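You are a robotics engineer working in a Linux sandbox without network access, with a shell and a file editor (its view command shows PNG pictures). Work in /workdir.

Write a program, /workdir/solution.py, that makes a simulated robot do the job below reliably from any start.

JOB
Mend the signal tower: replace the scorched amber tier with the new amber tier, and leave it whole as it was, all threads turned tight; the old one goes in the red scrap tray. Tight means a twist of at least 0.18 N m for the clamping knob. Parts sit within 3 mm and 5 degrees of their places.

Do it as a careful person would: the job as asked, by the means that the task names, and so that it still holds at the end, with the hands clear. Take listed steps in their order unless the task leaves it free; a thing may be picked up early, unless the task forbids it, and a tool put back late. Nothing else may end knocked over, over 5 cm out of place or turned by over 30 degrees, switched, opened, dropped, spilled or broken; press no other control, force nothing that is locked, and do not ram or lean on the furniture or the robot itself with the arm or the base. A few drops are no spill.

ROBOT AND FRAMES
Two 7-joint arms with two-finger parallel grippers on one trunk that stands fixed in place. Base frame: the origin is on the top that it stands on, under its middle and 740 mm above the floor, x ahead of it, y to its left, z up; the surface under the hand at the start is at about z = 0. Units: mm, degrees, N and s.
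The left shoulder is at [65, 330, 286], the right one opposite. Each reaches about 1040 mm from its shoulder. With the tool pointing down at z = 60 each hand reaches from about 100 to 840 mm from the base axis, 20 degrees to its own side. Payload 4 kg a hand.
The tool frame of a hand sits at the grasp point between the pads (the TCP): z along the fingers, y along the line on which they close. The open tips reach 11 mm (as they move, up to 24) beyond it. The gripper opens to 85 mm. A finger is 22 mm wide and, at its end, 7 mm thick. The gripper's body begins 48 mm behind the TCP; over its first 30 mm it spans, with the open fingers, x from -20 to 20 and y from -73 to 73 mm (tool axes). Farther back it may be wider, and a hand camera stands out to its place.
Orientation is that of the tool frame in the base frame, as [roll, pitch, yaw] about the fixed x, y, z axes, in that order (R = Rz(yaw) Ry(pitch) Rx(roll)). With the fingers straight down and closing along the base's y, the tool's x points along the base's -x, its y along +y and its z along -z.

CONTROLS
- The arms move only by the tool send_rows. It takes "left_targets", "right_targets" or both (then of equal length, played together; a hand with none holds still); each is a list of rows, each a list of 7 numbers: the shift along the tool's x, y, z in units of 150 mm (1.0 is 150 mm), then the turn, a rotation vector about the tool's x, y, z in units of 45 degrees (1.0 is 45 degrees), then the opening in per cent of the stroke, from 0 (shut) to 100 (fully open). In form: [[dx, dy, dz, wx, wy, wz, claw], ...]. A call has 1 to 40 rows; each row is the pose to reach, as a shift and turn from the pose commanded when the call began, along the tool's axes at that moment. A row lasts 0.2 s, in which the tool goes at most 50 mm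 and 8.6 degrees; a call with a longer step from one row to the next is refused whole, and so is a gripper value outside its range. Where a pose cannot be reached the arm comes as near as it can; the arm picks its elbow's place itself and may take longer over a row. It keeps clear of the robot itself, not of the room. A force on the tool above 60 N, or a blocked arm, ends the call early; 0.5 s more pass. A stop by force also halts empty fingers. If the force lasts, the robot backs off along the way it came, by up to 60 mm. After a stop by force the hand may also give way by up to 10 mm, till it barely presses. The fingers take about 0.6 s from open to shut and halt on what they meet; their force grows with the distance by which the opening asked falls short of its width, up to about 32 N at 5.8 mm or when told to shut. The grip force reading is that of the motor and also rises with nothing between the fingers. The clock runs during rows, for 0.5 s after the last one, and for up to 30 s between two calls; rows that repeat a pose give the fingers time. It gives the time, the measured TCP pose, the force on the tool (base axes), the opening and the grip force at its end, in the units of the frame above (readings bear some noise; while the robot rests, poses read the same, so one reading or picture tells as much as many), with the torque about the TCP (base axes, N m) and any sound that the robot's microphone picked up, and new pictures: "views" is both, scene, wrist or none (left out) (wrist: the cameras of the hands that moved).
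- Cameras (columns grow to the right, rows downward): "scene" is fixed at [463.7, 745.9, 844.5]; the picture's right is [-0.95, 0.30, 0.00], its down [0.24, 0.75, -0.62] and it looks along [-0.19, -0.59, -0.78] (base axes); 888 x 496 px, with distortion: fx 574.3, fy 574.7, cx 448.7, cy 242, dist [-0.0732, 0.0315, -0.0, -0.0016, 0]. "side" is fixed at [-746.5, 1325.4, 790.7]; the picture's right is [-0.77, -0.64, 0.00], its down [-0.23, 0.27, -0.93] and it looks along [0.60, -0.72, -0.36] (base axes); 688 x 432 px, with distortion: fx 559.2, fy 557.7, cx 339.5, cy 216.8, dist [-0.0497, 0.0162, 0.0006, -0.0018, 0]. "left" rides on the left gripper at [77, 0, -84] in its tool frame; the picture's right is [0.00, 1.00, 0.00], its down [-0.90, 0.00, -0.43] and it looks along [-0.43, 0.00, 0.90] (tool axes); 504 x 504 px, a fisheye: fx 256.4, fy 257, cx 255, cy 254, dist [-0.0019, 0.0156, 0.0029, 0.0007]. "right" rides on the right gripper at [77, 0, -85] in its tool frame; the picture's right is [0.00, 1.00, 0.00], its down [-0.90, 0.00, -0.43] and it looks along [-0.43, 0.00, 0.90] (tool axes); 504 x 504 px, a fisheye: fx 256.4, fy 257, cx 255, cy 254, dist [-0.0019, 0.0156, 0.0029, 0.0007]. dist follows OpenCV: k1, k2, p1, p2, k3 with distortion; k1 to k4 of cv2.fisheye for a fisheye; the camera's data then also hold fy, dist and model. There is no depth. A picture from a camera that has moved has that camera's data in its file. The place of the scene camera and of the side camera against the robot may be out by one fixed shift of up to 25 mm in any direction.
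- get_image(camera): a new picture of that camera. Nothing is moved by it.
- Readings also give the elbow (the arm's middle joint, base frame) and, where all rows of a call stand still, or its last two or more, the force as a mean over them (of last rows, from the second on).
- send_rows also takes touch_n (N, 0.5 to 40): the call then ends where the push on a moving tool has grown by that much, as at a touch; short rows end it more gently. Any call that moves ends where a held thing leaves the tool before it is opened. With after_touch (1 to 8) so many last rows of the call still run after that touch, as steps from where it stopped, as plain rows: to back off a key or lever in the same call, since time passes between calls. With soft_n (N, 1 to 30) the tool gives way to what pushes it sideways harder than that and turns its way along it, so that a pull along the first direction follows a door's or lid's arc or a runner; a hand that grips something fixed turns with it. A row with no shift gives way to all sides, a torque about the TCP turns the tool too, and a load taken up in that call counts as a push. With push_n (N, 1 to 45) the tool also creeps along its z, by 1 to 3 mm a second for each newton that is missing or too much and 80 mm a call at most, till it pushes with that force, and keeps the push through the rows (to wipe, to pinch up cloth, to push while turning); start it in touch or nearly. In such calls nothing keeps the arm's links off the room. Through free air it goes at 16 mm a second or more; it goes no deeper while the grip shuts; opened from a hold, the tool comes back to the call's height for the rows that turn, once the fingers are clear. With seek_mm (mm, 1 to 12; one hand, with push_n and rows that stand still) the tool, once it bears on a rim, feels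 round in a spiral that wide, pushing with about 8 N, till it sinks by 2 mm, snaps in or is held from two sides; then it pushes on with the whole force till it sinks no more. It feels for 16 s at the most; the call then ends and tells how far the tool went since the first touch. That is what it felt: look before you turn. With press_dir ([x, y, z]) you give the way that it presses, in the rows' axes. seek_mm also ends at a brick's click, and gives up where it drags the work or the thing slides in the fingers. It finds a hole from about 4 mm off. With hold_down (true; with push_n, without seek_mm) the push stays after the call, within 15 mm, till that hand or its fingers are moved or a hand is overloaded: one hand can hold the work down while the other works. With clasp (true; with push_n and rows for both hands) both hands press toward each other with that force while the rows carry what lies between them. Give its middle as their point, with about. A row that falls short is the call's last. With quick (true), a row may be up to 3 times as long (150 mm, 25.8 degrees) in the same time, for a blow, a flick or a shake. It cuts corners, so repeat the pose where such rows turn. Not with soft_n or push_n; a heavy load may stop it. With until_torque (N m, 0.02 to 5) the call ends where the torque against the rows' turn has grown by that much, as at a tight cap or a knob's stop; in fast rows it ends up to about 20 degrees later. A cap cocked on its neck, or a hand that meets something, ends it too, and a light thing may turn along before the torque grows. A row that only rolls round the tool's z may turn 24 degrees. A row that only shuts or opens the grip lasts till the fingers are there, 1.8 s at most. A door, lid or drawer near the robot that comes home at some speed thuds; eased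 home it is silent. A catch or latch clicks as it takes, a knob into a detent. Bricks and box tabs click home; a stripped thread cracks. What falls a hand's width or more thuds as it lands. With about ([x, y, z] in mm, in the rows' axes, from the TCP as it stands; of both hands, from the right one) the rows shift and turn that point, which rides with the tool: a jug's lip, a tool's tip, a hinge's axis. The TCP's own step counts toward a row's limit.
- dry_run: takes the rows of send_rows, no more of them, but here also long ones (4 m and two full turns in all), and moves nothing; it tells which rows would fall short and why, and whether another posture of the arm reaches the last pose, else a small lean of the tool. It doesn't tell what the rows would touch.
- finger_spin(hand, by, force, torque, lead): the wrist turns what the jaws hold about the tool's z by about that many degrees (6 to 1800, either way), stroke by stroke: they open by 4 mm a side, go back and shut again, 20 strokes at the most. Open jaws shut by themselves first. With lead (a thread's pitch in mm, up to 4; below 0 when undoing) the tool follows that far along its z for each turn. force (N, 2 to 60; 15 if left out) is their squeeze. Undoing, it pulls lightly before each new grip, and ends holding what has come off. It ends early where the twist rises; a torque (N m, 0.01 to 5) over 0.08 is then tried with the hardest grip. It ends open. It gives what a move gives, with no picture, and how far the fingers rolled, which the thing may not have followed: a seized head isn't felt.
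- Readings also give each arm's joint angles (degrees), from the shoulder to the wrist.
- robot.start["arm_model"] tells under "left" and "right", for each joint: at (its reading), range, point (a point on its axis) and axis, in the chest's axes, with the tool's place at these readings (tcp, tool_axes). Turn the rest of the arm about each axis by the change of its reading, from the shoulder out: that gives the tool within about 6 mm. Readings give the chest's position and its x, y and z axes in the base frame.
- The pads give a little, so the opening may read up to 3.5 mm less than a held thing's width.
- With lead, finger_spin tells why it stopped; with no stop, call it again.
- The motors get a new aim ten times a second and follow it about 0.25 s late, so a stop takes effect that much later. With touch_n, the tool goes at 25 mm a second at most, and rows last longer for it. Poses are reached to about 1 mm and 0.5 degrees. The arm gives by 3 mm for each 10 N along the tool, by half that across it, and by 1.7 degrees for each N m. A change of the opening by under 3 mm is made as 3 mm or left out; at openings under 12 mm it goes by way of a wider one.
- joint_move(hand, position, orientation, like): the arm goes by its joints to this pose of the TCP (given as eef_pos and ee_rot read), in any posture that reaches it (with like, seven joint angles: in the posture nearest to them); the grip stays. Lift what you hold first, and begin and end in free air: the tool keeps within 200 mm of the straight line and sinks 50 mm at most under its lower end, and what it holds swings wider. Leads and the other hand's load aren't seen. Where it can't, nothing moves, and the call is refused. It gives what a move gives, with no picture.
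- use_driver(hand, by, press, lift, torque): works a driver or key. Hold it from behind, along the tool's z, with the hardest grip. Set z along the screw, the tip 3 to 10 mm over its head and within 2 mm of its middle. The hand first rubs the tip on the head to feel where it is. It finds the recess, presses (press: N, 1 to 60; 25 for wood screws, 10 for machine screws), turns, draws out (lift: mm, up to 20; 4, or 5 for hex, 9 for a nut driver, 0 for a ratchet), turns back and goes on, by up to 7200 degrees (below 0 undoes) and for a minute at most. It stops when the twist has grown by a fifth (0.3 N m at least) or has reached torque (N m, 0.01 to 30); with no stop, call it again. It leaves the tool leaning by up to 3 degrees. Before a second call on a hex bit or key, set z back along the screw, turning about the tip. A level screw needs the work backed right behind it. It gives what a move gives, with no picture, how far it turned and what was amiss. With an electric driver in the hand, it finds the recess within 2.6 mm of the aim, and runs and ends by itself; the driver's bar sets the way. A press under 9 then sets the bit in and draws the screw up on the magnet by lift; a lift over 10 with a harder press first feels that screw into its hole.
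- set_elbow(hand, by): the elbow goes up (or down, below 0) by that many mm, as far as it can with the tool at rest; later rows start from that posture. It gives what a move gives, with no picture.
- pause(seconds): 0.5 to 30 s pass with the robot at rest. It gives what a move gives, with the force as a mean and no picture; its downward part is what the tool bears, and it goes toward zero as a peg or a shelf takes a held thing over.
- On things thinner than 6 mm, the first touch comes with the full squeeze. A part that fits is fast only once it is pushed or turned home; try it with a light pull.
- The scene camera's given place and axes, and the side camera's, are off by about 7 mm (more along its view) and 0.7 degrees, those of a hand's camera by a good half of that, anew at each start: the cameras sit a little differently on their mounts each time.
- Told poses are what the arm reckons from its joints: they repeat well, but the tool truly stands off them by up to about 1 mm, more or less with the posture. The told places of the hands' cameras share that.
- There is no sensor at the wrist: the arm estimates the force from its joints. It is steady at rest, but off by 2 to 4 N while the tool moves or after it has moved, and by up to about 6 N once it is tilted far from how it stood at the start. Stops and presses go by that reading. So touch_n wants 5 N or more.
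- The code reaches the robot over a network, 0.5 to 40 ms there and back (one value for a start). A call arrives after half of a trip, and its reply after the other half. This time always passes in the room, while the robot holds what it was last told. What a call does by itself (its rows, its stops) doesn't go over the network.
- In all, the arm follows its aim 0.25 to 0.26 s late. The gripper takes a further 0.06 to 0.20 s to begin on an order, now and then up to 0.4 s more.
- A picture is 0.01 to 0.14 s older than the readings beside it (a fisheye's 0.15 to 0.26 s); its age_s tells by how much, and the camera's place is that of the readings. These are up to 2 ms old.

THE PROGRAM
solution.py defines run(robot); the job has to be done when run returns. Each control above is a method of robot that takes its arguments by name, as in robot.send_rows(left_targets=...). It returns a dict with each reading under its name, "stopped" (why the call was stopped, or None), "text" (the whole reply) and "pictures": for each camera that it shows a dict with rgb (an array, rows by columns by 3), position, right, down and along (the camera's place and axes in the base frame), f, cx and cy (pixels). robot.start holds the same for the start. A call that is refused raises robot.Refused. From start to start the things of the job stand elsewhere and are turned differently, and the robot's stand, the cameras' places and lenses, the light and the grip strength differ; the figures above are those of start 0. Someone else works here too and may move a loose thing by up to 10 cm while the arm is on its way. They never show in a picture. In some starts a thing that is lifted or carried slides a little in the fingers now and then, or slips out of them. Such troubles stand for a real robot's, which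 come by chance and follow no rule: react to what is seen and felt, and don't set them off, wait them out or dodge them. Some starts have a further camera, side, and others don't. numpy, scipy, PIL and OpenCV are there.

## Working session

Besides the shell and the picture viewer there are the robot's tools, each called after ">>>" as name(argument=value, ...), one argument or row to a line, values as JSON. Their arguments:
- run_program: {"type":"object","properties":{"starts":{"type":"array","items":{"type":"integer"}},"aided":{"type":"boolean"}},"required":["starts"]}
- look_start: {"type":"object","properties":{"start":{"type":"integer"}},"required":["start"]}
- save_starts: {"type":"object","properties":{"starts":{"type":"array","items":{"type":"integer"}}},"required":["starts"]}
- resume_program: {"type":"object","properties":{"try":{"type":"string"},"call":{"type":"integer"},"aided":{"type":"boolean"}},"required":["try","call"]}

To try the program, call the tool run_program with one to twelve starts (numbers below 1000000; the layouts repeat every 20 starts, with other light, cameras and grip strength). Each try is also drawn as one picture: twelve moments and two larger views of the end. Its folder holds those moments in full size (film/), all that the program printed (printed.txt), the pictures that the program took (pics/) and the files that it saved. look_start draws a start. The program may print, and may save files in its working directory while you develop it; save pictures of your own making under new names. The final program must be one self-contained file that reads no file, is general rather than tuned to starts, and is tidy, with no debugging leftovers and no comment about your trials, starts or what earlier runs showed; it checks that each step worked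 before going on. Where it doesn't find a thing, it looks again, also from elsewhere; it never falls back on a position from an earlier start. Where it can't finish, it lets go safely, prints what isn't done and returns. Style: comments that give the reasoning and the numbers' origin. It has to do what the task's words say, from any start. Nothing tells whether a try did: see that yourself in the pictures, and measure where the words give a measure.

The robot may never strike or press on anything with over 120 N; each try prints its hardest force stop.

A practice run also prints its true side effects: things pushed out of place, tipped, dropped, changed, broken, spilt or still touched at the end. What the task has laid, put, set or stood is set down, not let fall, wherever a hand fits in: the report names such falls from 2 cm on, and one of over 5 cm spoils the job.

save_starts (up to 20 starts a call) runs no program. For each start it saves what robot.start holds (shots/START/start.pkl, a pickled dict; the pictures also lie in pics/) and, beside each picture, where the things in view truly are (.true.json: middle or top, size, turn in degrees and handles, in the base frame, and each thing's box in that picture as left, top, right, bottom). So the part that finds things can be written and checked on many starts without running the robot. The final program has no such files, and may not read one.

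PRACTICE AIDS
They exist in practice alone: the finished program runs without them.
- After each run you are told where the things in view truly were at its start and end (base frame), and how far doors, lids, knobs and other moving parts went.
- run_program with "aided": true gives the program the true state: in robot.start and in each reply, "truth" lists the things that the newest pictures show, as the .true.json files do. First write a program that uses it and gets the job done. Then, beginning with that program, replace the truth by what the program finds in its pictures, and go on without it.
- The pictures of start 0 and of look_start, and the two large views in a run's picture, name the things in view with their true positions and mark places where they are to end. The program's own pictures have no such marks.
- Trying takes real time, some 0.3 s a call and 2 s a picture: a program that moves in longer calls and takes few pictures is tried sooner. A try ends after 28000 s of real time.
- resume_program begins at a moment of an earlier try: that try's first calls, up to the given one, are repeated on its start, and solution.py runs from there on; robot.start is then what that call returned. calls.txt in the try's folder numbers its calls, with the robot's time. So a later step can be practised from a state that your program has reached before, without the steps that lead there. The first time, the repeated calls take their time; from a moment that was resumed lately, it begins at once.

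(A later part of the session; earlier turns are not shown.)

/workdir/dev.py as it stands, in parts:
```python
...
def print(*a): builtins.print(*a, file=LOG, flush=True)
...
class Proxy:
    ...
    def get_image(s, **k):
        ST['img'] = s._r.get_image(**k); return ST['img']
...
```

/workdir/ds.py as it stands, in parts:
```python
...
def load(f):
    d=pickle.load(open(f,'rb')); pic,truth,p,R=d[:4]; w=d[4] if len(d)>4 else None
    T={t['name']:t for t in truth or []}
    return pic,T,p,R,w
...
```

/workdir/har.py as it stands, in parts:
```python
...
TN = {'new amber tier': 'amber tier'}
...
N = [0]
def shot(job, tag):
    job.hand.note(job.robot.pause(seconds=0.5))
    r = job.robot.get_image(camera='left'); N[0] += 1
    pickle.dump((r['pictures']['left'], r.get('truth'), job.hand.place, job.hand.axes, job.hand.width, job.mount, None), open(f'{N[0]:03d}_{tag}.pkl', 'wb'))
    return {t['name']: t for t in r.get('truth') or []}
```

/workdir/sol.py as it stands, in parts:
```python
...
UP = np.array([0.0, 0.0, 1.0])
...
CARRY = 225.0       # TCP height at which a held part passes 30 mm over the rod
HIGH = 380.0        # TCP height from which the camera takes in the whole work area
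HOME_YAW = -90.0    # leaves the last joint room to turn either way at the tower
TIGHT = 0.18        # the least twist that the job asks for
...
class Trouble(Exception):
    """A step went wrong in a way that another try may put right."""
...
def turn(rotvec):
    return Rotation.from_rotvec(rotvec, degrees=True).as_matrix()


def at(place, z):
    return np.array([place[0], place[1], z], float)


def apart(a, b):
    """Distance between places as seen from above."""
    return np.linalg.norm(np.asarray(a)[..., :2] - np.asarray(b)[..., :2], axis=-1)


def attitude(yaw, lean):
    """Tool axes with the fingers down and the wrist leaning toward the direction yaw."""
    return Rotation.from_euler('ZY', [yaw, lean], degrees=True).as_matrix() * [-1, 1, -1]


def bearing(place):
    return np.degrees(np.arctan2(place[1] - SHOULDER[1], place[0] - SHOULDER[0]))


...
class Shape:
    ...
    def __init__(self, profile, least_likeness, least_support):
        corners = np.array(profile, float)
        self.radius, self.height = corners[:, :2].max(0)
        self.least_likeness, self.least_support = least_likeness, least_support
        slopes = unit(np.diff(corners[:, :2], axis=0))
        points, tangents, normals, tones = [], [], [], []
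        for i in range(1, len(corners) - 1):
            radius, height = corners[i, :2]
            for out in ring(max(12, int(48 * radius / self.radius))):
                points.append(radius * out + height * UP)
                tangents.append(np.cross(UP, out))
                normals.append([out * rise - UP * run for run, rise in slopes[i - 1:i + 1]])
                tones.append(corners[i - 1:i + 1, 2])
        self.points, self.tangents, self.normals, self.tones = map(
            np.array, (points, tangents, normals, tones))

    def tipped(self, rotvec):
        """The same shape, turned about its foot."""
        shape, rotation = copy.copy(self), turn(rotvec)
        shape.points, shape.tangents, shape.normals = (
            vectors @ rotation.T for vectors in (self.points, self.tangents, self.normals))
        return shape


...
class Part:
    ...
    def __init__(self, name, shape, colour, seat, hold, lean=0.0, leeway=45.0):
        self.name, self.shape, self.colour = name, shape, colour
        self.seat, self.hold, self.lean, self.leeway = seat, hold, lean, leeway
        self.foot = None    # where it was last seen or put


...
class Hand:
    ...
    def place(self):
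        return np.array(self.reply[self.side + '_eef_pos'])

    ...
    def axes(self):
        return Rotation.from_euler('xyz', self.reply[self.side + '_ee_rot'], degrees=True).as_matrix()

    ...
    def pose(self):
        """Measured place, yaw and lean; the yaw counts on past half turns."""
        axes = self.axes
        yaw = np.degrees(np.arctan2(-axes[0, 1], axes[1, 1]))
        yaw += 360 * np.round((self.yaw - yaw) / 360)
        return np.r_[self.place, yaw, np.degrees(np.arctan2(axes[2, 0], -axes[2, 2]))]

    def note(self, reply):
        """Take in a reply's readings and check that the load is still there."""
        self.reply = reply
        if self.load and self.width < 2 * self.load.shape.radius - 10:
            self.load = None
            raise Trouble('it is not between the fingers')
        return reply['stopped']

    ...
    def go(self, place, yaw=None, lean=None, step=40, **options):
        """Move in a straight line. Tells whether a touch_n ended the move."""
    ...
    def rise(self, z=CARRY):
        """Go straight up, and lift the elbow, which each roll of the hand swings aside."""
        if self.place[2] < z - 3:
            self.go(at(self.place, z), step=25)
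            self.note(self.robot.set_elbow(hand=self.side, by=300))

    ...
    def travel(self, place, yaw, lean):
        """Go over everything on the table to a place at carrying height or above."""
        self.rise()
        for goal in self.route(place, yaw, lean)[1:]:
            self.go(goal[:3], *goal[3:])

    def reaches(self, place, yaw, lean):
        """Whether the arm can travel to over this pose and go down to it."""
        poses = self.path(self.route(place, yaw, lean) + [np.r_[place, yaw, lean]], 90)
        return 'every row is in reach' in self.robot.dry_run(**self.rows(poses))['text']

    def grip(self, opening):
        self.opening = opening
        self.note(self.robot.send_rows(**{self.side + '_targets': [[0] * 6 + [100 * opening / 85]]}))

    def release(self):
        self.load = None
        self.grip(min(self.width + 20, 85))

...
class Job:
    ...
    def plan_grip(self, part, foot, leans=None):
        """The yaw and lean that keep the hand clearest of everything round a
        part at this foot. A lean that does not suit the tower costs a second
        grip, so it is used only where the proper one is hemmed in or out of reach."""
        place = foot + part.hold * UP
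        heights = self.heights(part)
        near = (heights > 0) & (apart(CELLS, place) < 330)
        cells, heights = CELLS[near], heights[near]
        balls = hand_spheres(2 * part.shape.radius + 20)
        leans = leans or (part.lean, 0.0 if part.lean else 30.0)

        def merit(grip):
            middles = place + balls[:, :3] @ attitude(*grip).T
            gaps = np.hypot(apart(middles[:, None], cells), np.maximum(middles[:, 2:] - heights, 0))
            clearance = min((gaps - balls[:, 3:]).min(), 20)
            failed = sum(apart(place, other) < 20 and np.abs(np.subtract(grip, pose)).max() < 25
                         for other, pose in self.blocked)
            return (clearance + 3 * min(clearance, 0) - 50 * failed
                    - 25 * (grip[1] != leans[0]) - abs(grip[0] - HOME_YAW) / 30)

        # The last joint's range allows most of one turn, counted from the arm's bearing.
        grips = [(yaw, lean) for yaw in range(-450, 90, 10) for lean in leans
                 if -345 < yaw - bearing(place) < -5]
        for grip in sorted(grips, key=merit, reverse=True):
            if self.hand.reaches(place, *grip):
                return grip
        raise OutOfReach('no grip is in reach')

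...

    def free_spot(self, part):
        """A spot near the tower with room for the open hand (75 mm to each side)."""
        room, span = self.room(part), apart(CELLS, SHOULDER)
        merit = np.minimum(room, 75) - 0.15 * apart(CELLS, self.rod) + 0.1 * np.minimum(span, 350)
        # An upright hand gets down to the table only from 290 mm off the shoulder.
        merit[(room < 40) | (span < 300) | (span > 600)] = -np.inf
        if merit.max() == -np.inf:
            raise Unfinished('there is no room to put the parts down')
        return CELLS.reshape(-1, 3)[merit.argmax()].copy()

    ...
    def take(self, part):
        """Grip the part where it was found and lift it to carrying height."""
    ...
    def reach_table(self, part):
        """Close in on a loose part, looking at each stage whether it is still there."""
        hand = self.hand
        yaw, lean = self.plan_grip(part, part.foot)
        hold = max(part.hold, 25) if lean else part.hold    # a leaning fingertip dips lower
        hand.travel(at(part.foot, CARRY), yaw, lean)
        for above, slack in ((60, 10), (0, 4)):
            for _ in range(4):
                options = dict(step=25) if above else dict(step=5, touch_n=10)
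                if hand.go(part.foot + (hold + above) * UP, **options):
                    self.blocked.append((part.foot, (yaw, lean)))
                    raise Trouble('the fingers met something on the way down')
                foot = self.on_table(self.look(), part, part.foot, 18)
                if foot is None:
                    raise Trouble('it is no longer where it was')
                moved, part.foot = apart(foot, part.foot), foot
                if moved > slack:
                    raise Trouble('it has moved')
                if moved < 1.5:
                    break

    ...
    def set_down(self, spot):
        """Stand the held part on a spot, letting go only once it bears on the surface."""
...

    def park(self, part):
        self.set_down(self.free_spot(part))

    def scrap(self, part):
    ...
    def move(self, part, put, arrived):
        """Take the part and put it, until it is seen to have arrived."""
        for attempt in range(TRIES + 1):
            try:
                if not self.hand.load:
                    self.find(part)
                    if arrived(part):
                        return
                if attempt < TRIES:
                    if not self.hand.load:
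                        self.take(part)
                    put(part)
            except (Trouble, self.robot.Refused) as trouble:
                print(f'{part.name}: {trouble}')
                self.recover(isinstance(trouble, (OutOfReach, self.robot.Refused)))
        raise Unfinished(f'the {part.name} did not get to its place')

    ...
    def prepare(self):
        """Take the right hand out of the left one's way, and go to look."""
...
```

```bash
cd /workdir && python3 - <<'EOF'
s = open('sol.py').read()
def rep(a, b, n=1):
    global s
    assert s.count(a) == n, (s.count(a), a)
    s = s.replace(a, b)

# ---- shapes
rep("""        self.least_likeness, self.least_support = least_likeness, least_support
""", """        self.least_width = min(2 * self.radius, self.height)
        self.least_likeness, self.least_support = least_likeness, least_support
        self.middle = corners[corners[:, 0] > self.radius - 0.5, 1].mean() * UP     # of its widest band
        self.axes, self.tilt, self.heading = np.eye(3), 0, 0
""")
rep("""        shape.points, shape.tangents, shape.normals = (
            vectors @ rotation.T for vectors in (self.points, self.tangents, self.normals))
        return shape
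""", """        shape.points, shape.tangents, shape.normals, shape.middle, shape.axes = (
            vectors @ rotation.T for vectors in (self.points, self.tangents, self.normals, self.middle, self.axes))
        return shape

    def fallen(self, tilt, heading):
        \"\"\"The same shape at rest on its side (tilt 90, its top toward the heading)
        or on its head (180). Its foot is then the point of the table under its middle.\"\"\"
        shape = self.tipped(tilt * turn(heading * UP)[:, 1])
        foot = at(shape.middle, shape.points[:, 2].min())
        shape.points, shape.middle = shape.points - foot, shape.middle - foot
        shape.height, shape.tilt, shape.heading = shape.points[:, 2].max(), tilt, heading
        return shape
""")
rep("""        self.foot = None    # where it was last seen or put
""", """        self.upright = shape    # while shape follows how it lies
        self.foot = None        # where it was last seen or put
        self.unsure = False     # whether it may have toppled since
""")
rep("self.width < 2 * self.load.shape.radius - 10:", "self.width < self.load.shape.least_width - 4:")

# ---- planning
rep("""        place = foot + part.hold * UP
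        heights = self.heights(part)""", """        place = foot + part.hold * UP
        heights = self.heights(part)""")
rep("""        leans = leans or (part.lean, 0.0 if part.lean else 30.0)
""", """        leans = leans or (part.lean, 0.0 if part.lean else 30.0)
        grips = [(yaw, lean) for yaw in range(-450, 90, 10) for lean in leans]
        if part.shape.tilt and part is not self.hand.load:
            # A fallen part is gripped leaning back, ready for a quarter turn, or
            # else upright, to be moved into the open. On its side it sets the yaw.
            leans = (BACK_LEAN, 0.0)
            spacing = (360, 90) if part.shape.tilt == 90 else (10, 10)
            grips = [(part.shape.heading + yaw, lean) for lean, step in zip(leans, spacing)
                     for yaw in range(-900, 270, step)]
""")
rep("""        grips = [(yaw, lean) for yaw in range(-450, 90, 10) for lean in leans
                 if -345 < yaw - bearing(place) < -5]
""", """        grips = [grip for grip in grips if -345 < grip[0] - bearing(place) < -5]
""")
rep("""HOME_YAW = -90.0 """, """BACK_LEAN = -25.0   # as far back as the camera, then under the wrist, stays clear of the table
HOME_YAW = -90.0 """)
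rep("""    def free_spot(self, part):
        \"\"\"A spot near the tower with room for the open hand (75 mm to each side).\"\"\"""",
"""    def free_spot(self, part):
        \"\"\"A spot near the tower with room for the open hand (75 mm to each side).\"\"\"""")
rep("""        # An upright hand gets down to the table only from 290 mm off the shoulder.
        merit[(room < 40) | (span < 300) | (span > 600)] = -np.inf
""", """        # An upright hand gets down to the table only from 290 mm off the shoulder,
        # and one that leans back needs more.
        merit[(room < 40) | (span < (390 if part.shape.tilt else 300)) | (span > 600)] = -np.inf
""")

# ---- handling
rep("""        hold = max(part.hold, 25) if lean else part.hold    # a leaning fingertip dips lower
""", """        hold = max(part.hold, 25) * UP if lean else part.hold * UP      # a leaning fingertip dips lower
        if part.shape.tilt:     # its middle goes 10 mm from the fingertips
            hold = at(-10 * attitude(yaw, lean)[:, 2], max(part.hold + 2, part.shape.middle[2] + 9))
""")
rep("hand.go(part.foot + (hold + above) * UP, **options)", "hand.go(part.foot + hold + above * UP, **options)")
rep("""    def park(self, part):
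        self.set_down(self.free_spot(part))
""", """    def turn_up(self, part):
        \"\"\"Set a fallen part down in the open. If it is held leaning back, the hand
        first swings forward, which takes it from its head to its side or from there to its foot.\"\"\"
        hand = self.hand
        part.foot = self.free_spot(part)
        lean = hand.lean + 90 * (hand.lean < 0)
        hand.travel(at(part.foot, CARRY), *self.plan_grip(part, part.foot, [lean]))
        hand.go(at(part.foot, 80), step=25)
        if not hand.go(at(part.foot, 5), step=5, touch_n=8):
            raise Trouble('it did not come to bear on anything')
        part.shape, part.unsure = part.upright, True
        hand.release()

    def park(self, part):
        self.set_down(self.free_spot(part))
""")
rep("""                    put(part)
            except (Trouble, self.robot.Refused) as trouble:""", """                    (self.turn_up if part.shape.tilt else put)(part)
            except (Trouble, self.robot.Refused) as trouble:""")
open('sol4.py', 'w').write(s)
EOF
cat > ex.py <<'EOF'

# ======================= data collection: tumble the parts, poses from the truth =======================
def run(robot):
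    job = Job(robot); hand = job.hand
    log = open('log.txt', 'w')
    def P(*a): print(*a, file=log, flush=True)
    job.prepare()
    job.move(job.knob, job.park, job.is_parked); job.move(job.buzzer, job.park, job.is_parked)
    state = {}
    def snap(part, tag):
        hand.note(robot.pause(seconds=0.5)); r = robot.get_image(camera='left'); N[0] += 1
        pickle.dump((r['pictures']['left'], r.get('truth'), hand.place, hand.axes, hand.width, job.mount, dict(name=part.name, **state)), open(f'{N[0]:03d}_{tag}.pkl', 'wb'))
        return {t['name']: t for t in r.get('truth') or []}.get(TN.get(part.name, part.name))
    def on_table(view, part, middle, reach):
        T = snap(part, 'reach'); return at(T['centre'], 0) + np.r_[part.shape.axes[2][:2], 0] * (part.upright.middle[2] - part.upright.height / 2)
    job.on_table = on_table
    for part in (job.new, job.knob, job.buzzer):
        # an upright part is treated as one on its head, so four quarter turns bring it round
        axis = UP; part.shape = part.upright.fallen(180, 0); state.update(axis=axis)
        try:
            for n in range(4):
                job.take(part); a0 = hand.axes; pick = (hand.yaw, hand.lean)
                job.turn_up(part); axis = hand.axes @ a0.T @ axis; put = (hand.yaw, hand.lean, hand.place[2])
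                hand.rise(); hand.opening = 85; state.update(axis=axis)
                hand.travel(at(part.foot, CARRY), HOME_YAW, 0); T = snap(part, 'over')
                P(part.name, n, 'pick', pick, 'put', put, 'spot', part.foot, 'axis', axis, T and (T['centre'], T['yaw'], T['tilt']))
                part.foot = at(T['centre'], 0)
                if T['tilt'] == 90:
                    h = T['yaw'] + 90; h += 180 * (np.cos(np.radians(h)) * axis[0] + np.sin(np.radians(h)) * axis[1] < 0)
                    axis = turn(h * UP)[:, 0]; state.update(axis=axis)
                    # on the first round the top has to go down, so its other end is taken for the top
                    part.shape = part.upright.fallen(90, (h + 180 * (n == 0)) % 360)
                    if n == 0: part.shape.axes = -part.shape.axes
                elif n < 3: part.shape = part.upright.fallen(180, 0)
                for yaw, z in ((HOME_YAW, 120), (HOME_YAW - 90, 120)):
                    if hand.reaches(at(part.foot, z), yaw, 0) and apart(part.foot, job.rod) > 130:
                        hand.travel(at(part.foot, CARRY), yaw, 0); hand.go(at(part.foot, z)); snap(part, 'near')
                hand.travel(at(job.rod, CARRY + 40), HOME_YAW - 150 * (n % 2), 0); snap(part, 'far')
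        except Exception as e:
            P(part.name, repr(e), hand.place); hand.yaw, hand.lean = hand.pose()[3:]; hand.release(); hand.rise()
        part.shape = part.upright
    hand.rise(300)
EOF
cat sol4.py har.py ex.py > solution.py; python3 -c "import solution"
```

```text
(no output)
```

>>> run_program(
  starts=[50000,50003,50006,50009,50012,50016,50018,50019],
  aided=true,
)

```text
start 50000: the program ran to its end; ended at 870 s after 541 calls; force stops 0; side effects: none; picture: runs/036_start50000/film.png
truly, at the start (base frame, mm): green tier middle [365.0, 230.0, 54.0], turned -90.0 degrees; amber tier middle [216.0, 42.0, 18.0], turned 136.0 degrees; red tier middle [365.0, 230.0, 126.0], turned -90.0 degrees; buzzer middle [365.0, 230.0, 152.0], turned -90.0 degrees; clamping knob middle [365.0, 230.0, 172.0], turned -90.0 degrees; scorched amber tier middle [365.0, 230.0, 90.0], turned -90.0 degrees; red scrap tray top [365.0, 420.0, 4.0], turned -90.0 degrees; tower leaflet middle [588.0, 188.0, 133.0], turned -80.0 degrees; red plug middle [308.0, -155.0, 6.0], turned 180.0 degrees; blue plug middle [232.0, -115.0, 6.0], turned 180.0 degrees; black plug middle [346.0, -225.0, 6.0], turned 180.0 degrees; yellow plug middle [270.0, -240.0, 6.0], turned 180.0 degrees; scrap tray middle [365.0, 420.0, 15.0], turned -90.0 degrees
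truly, at the end (base frame, mm): green tier middle [365.0, 230.0, 54.0], turned -90.0 degrees; amber tier middle [377.0, 12.0, 18.0], turned 165.0 degrees; red tier middle [365.0, 230.0, 126.0], turned -90.0 degrees; buzzer middle [279.0, -2.0, 8.0], turned -12.0 degrees; clamping knob middle [442.0, 94.0, 16.0], turned 90.0 degrees; scorched amber tier middle [365.0, 230.0, 90.0], turned -90.0 degrees; red scrap tray top [365.0, 420.0, 4.0], turned -90.0 degrees; tower leaflet middle [588.0, 188.0, 133.0], turned -80.0 degrees; scrap tray middle [365.0, 420.0, 15.0], turned -90.0 degrees

start 50003: the program ran to its end; ended at 981 s after 647 calls; force stops 0; side effects: none; picture: runs/036_start50003/film.png
truly, at the start (base frame, mm): green tier middle [365.0, 280.0, 54.0], turned -90.0 degrees; amber tier middle [410.0, 139.0, 18.0], turned -81.0 degrees; red tier middle [365.0, 280.0, 126.0], turned -90.0 degrees; buzzer middle [365.0, 280.0, 152.0], turned -90.0 degrees; clamping knob middle [365.0, 280.0, 172.0], turned -90.0 degrees; scorched amber tier middle [365.0, 280.0, 90.0], turned -90.0 degrees; red scrap tray top [365.0, 470.0, 4.0], turned -90.0 degrees; red plug middle [308.0, -105.0, 6.0], turned 180.0 degrees; blue plug middle [232.0, -65.0, 6.0], turned 180.0 degrees; scrap tray middle [365.0, 470.0, 15.0], turned -90.0 degrees; black plug middle [346.0, -175.0, 6.0], turned 180.0 degrees; yellow plug middle [270.0, -190.0, 6.0], turned 180.0 degrees
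truly, at the end (base frame, mm): green tier middle [365.0, 280.0, 54.0], turned -90.0 degrees; amber tier middle [394.0, 138.0, 28.0], turned 160.0 degrees; red tier middle [365.0, 280.0, 126.0], turned -90.0 degrees; buzzer middle [481.0, 188.0, 27.0], turned 180.0 degrees; clamping knob middle [490.0, 359.0, 13.0], turned 45.0 degrees; scorched amber tier middle [365.0, 280.0, 90.0], turned -90.0 degrees; red scrap tray top [365.0, 470.0, 4.0], turned -90.0 degrees; scrap tray middle [365.0, 470.0, 15.0], turned -90.0 degrees; tower leaflet middle [667.0, 308.0, 133.0], turned -92.0 degrees

start 50006: the program ran to its end; ended at 427 s after 181 calls; force stops 0; side effects: none; picture: runs/036_start50006/film.png
truly, at the start (base frame, mm): green tier middle [365.0, 180.0, 54.0], turned -90.0 degrees; amber tier middle [447.0, 211.0, 18.0], turned -139.0 degrees; red tier middle [365.0, 180.0, 126.0], turned -90.0 degrees; buzzer middle [365.0, 180.0, 152.0], turned -90.0 degrees; clamping knob middle [365.0, 180.0, 172.0], turned -90.0 degrees; scorched amber tier middle [365.0, 180.0, 90.0], turned -90.0 degrees; red scrap tray top [365.0, 370.0, 4.0], turned -90.0 degrees; scrap tray middle [365.0, 370.0, 15.0], turned -90.0 degrees; red tape gun middle [304.0, 704.0, 29.0], turned 10.0 degrees
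truly, at the end (base frame, mm):

start 50009: the program ran to its end; ended at 431 s after 186 calls; force stops 0; side effects: none; picture: runs/036_start50009/film.png
truly, at the start (base frame, mm): green tier middle [365.0, 180.0, 54.0], turned -90.0 degrees; amber tier middle [365.0, -19.0, 18.0], turned -144.0 degrees; red tier middle [365.0, 180.0, 126.0], turned -90.0 degrees; buzzer middle [365.0, 180.0, 152.0], turned -90.0 degrees; clamping knob middle [365.0, 180.0, 172.0], turned -90.0 degrees; scorched amber tier middle [365.0, 180.0, 90.0], turned -90.0 degrees; red scrap tray top [365.0, 370.0, 4.0], turned -90.0 degrees; tower leaflet middle [602.0, 189.0, 133.0], turned -90.0 degrees; scrap tray middle [365.0, 370.0, 15.0], turned -90.0 degrees; red tape gun middle [304.0, 704.0, 29.0], turned 10.0 degrees
truly, at the end (base frame, mm):

start 50012: the program ran to its end; ended at 638 s after 383 calls; force stops 0; side effects: none; picture: runs/036_start50012/film.png
truly, at the start (base frame, mm): green tier middle [365.0, 380.0, 54.0], turned -90.0 degrees; amber tier middle [277.0, 355.0, 18.0], turned 18.0 degrees; red tier middle [365.0, 380.0, 126.0], turned -90.0 degrees; buzzer middle [365.0, 380.0, 152.0], turned -90.0 degrees; clamping knob middle [365.0, 380.0, 172.0], turned -90.0 degrees; scorched amber tier middle [365.0, 380.0, 90.0], turned -90.0 degrees; red scrap tray top [365.0, 570.0, 4.0], turned -90.0 degrees; tower leaflet middle [635.0, 482.0, 133.0], turned -95.0 degrees; red plug middle [308.0, -5.0, 6.0], turned 179.0 degrees; black plug middle [346.0, -75.0, 6.0], turned 179.0 degrees; blue plug middle [232.0, 35.0, 6.0], turned 179.0 degrees; scrap tray middle [365.0, 570.0, 15.0],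 turned -90.0 degrees; yellow plug middle [270.0, -90.0, 6.0], turned 179.0 degrees
truly, at the end (base frame, mm):

start 50016: the program ran to its end; ended at 572 s after 308 calls; force stops 0; side effects: rig blue lead a was pushed out of place; picture: runs/036_start50016/film.png
truly, at the start (base frame, mm): green tier middle [365.0, 230.0, 54.0], turned -90.0 degrees; amber tier middle [324.0, 121.0, 18.0], turned -46.0 degrees; red tier middle [365.0, 230.0, 126.0], turned -90.0 degrees; buzzer middle [365.0, 230.0, 152.0], turned -90.0 degrees; clamping knob middle [365.0, 230.0, 172.0], turned -90.0 degrees; scorched amber tier middle [365.0, 230.0, 90.0], turned -90.0 degrees; red scrap tray top [365.0, 420.0, 4.0], turned -90.0 degrees; tower leaflet middle [606.0, 233.0, 133.0], turned -83.0 degrees; scrap tray middle [365.0, 420.0, 15.0], turned -90.0 degrees; red plug middle [308.0, -155.0, 6.0], turned 180.0 degrees
truly, at the end (base frame, mm):

start 50018: the program ran to its end; ended at 771 s after 531 calls; force stops 0; side effects: none; picture: runs/036_start50018/film.png
truly, at the start (base frame, mm): green tier middle [365.0, 380.0, 54.0], turned -90.0 degrees; amber tier middle [225.0, 341.0, 18.0], turned -175.0 degrees; red tier middle [365.0, 380.0, 126.0], turned -90.0 degrees; buzzer middle [365.0, 380.0, 152.0], turned -90.0 degrees; clamping knob middle [365.0, 380.0, 172.0], turned -90.0 degrees; scorched amber tier middle [365.0, 380.0, 90.0], turned -90.0 degrees; red scrap tray top [365.0, 570.0, 4.0], turned -90.0 degrees; tower leaflet middle [564.0, 446.0, 133.0], turned -89.0 degrees; red plug middle [308.0, -5.0, 6.0], turned 179.0 degrees; black plug middle [346.0, -75.0, 6.0], turned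 179.0 degrees; blue plug middle [232.0, 35.0, 6.0], turned 179.0 degrees; yellow plug middle [270.0, -90.0, 6.0], turned 179.0 degrees; scrap tray middle [365.0, 570.0, 15.0], turned -90.0 degrees
truly, at the end (base frame, mm): green tier middle [365.0, 381.0, 54.0], turned -90.0 degrees; amber tier middle [225.0, 341.0, 18.0], turned -175.0 degrees; red tier middle [364.0, 380.0, 126.0], turned -85.0 degrees; buzzer middle [426.0, 159.0, 8.0], turned -55.0 degrees; clamping knob middle [526.0, 56.0, 13.0], turned -104.0 degrees; scorched amber tier middle [365.0, 381.0, 90.0], turned -90.0 degrees; red scrap tray top [365.0, 570.0, 4.0], turned -90.0 degrees; red plug middle [308.0, -5.0, 6.0], turned 179.0 degrees; blue plug middle [232.0, 35.0, 6.0], turned 179.0 degrees; tower leaflet middle [562.0, 452.0, 133.0], turned -90.0 degrees; black plug middle [346.0, -75.0, 6.0], turned 179.0 degrees; yellow plug middle [270.0, -90.0, 6.0], turned 179.0 degrees

start 50019: the program ran to its end; ended at 840 s after 516 calls; force stops 0; side effects: none; picture: runs/036_start50019/film.png
truly, at the start (base frame, mm): green tier middle [365.0, 180.0, 54.0], turned -90.0 degrees; amber tier middle [429.0, 255.0, 18.0], turned 83.0 degrees; red tier middle [365.0, 180.0, 126.0], turned -90.0 degrees; buzzer middle [365.0, 180.0, 152.0], turned -90.0 degrees; clamping knob middle [365.0, 180.0, 172.0], turned -90.0 degrees; scorched amber tier middle [365.0, 180.0, 90.0], turned -90.0 degrees; red scrap tray top [365.0, 370.0, 4.0], turned -90.0 degrees; red plug middle [308.0, -205.0, 6.0], turned 179.0 degrees; blue plug middle [232.0, -165.0, 6.0], turned 179.0 degrees; black plug middle [346.0, -275.0, 6.0], turned 179.0 degrees; scrap tray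 middle [365.0, 370.0, 15.0], turned -90.0 degrees
truly, at the end (base frame, mm): green tier middle [365.0, 180.0, 54.0], turned -90.0 degrees; amber tier middle [359.0, -16.0, 18.0], turned 154.0 degrees; red tier middle [365.0, 180.0, 126.0], turned -90.0 degrees; buzzer middle [451.0, 52.0, 8.0], turned -66.0 degrees; clamping knob middle [392.0, -45.0, 14.0], turned 152.0 degrees; scorched amber tier middle [365.0, 180.0, 90.0], turned -90.0 degrees; red scrap tray top [365.0, 370.0, 4.0], turned -90.0 degrees; scrap tray middle [365.0, 370.0, 15.0], turned -90.0 degrees; tower leaflet middle [640.0, 298.0, 133.0], turned -99.0 degrees
```

```bash
cd /workdir; ls; cmp sol.py sol_v3.py && echo same; wc -l sol_v3.py sol4.py; ls runs | tail -20
```

```text
a.py
dev.py
ds.py
dv.py
e1.py
ex.py
har.py
inj.py
keys.py
lib0.py
m1.py
m2.py
m3.py
m4.py
m5.py
m6.py
m7.py
mont.py
mot1.py
pics
runs
shots
sol.py
sol4.py
sol_v1.py
sol_v2.py
sol_v3.py
solution.py
start0
t1.py
t2.py
v
vis1.py
same
  1074 sol_v3.py
  1112 sol4.py
  2186 total
029_start40002
029_start40014
029_start40015
029_start40016
029_start40019
029_start73674
030_start40002
031_start40019
032_start40002
033_start40019
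034_start32003
035_start32003
036_start50000
036_start50003
036_start50006
036_start50009
036_start50012
036_start50016
036_start50018
036_start50019
```

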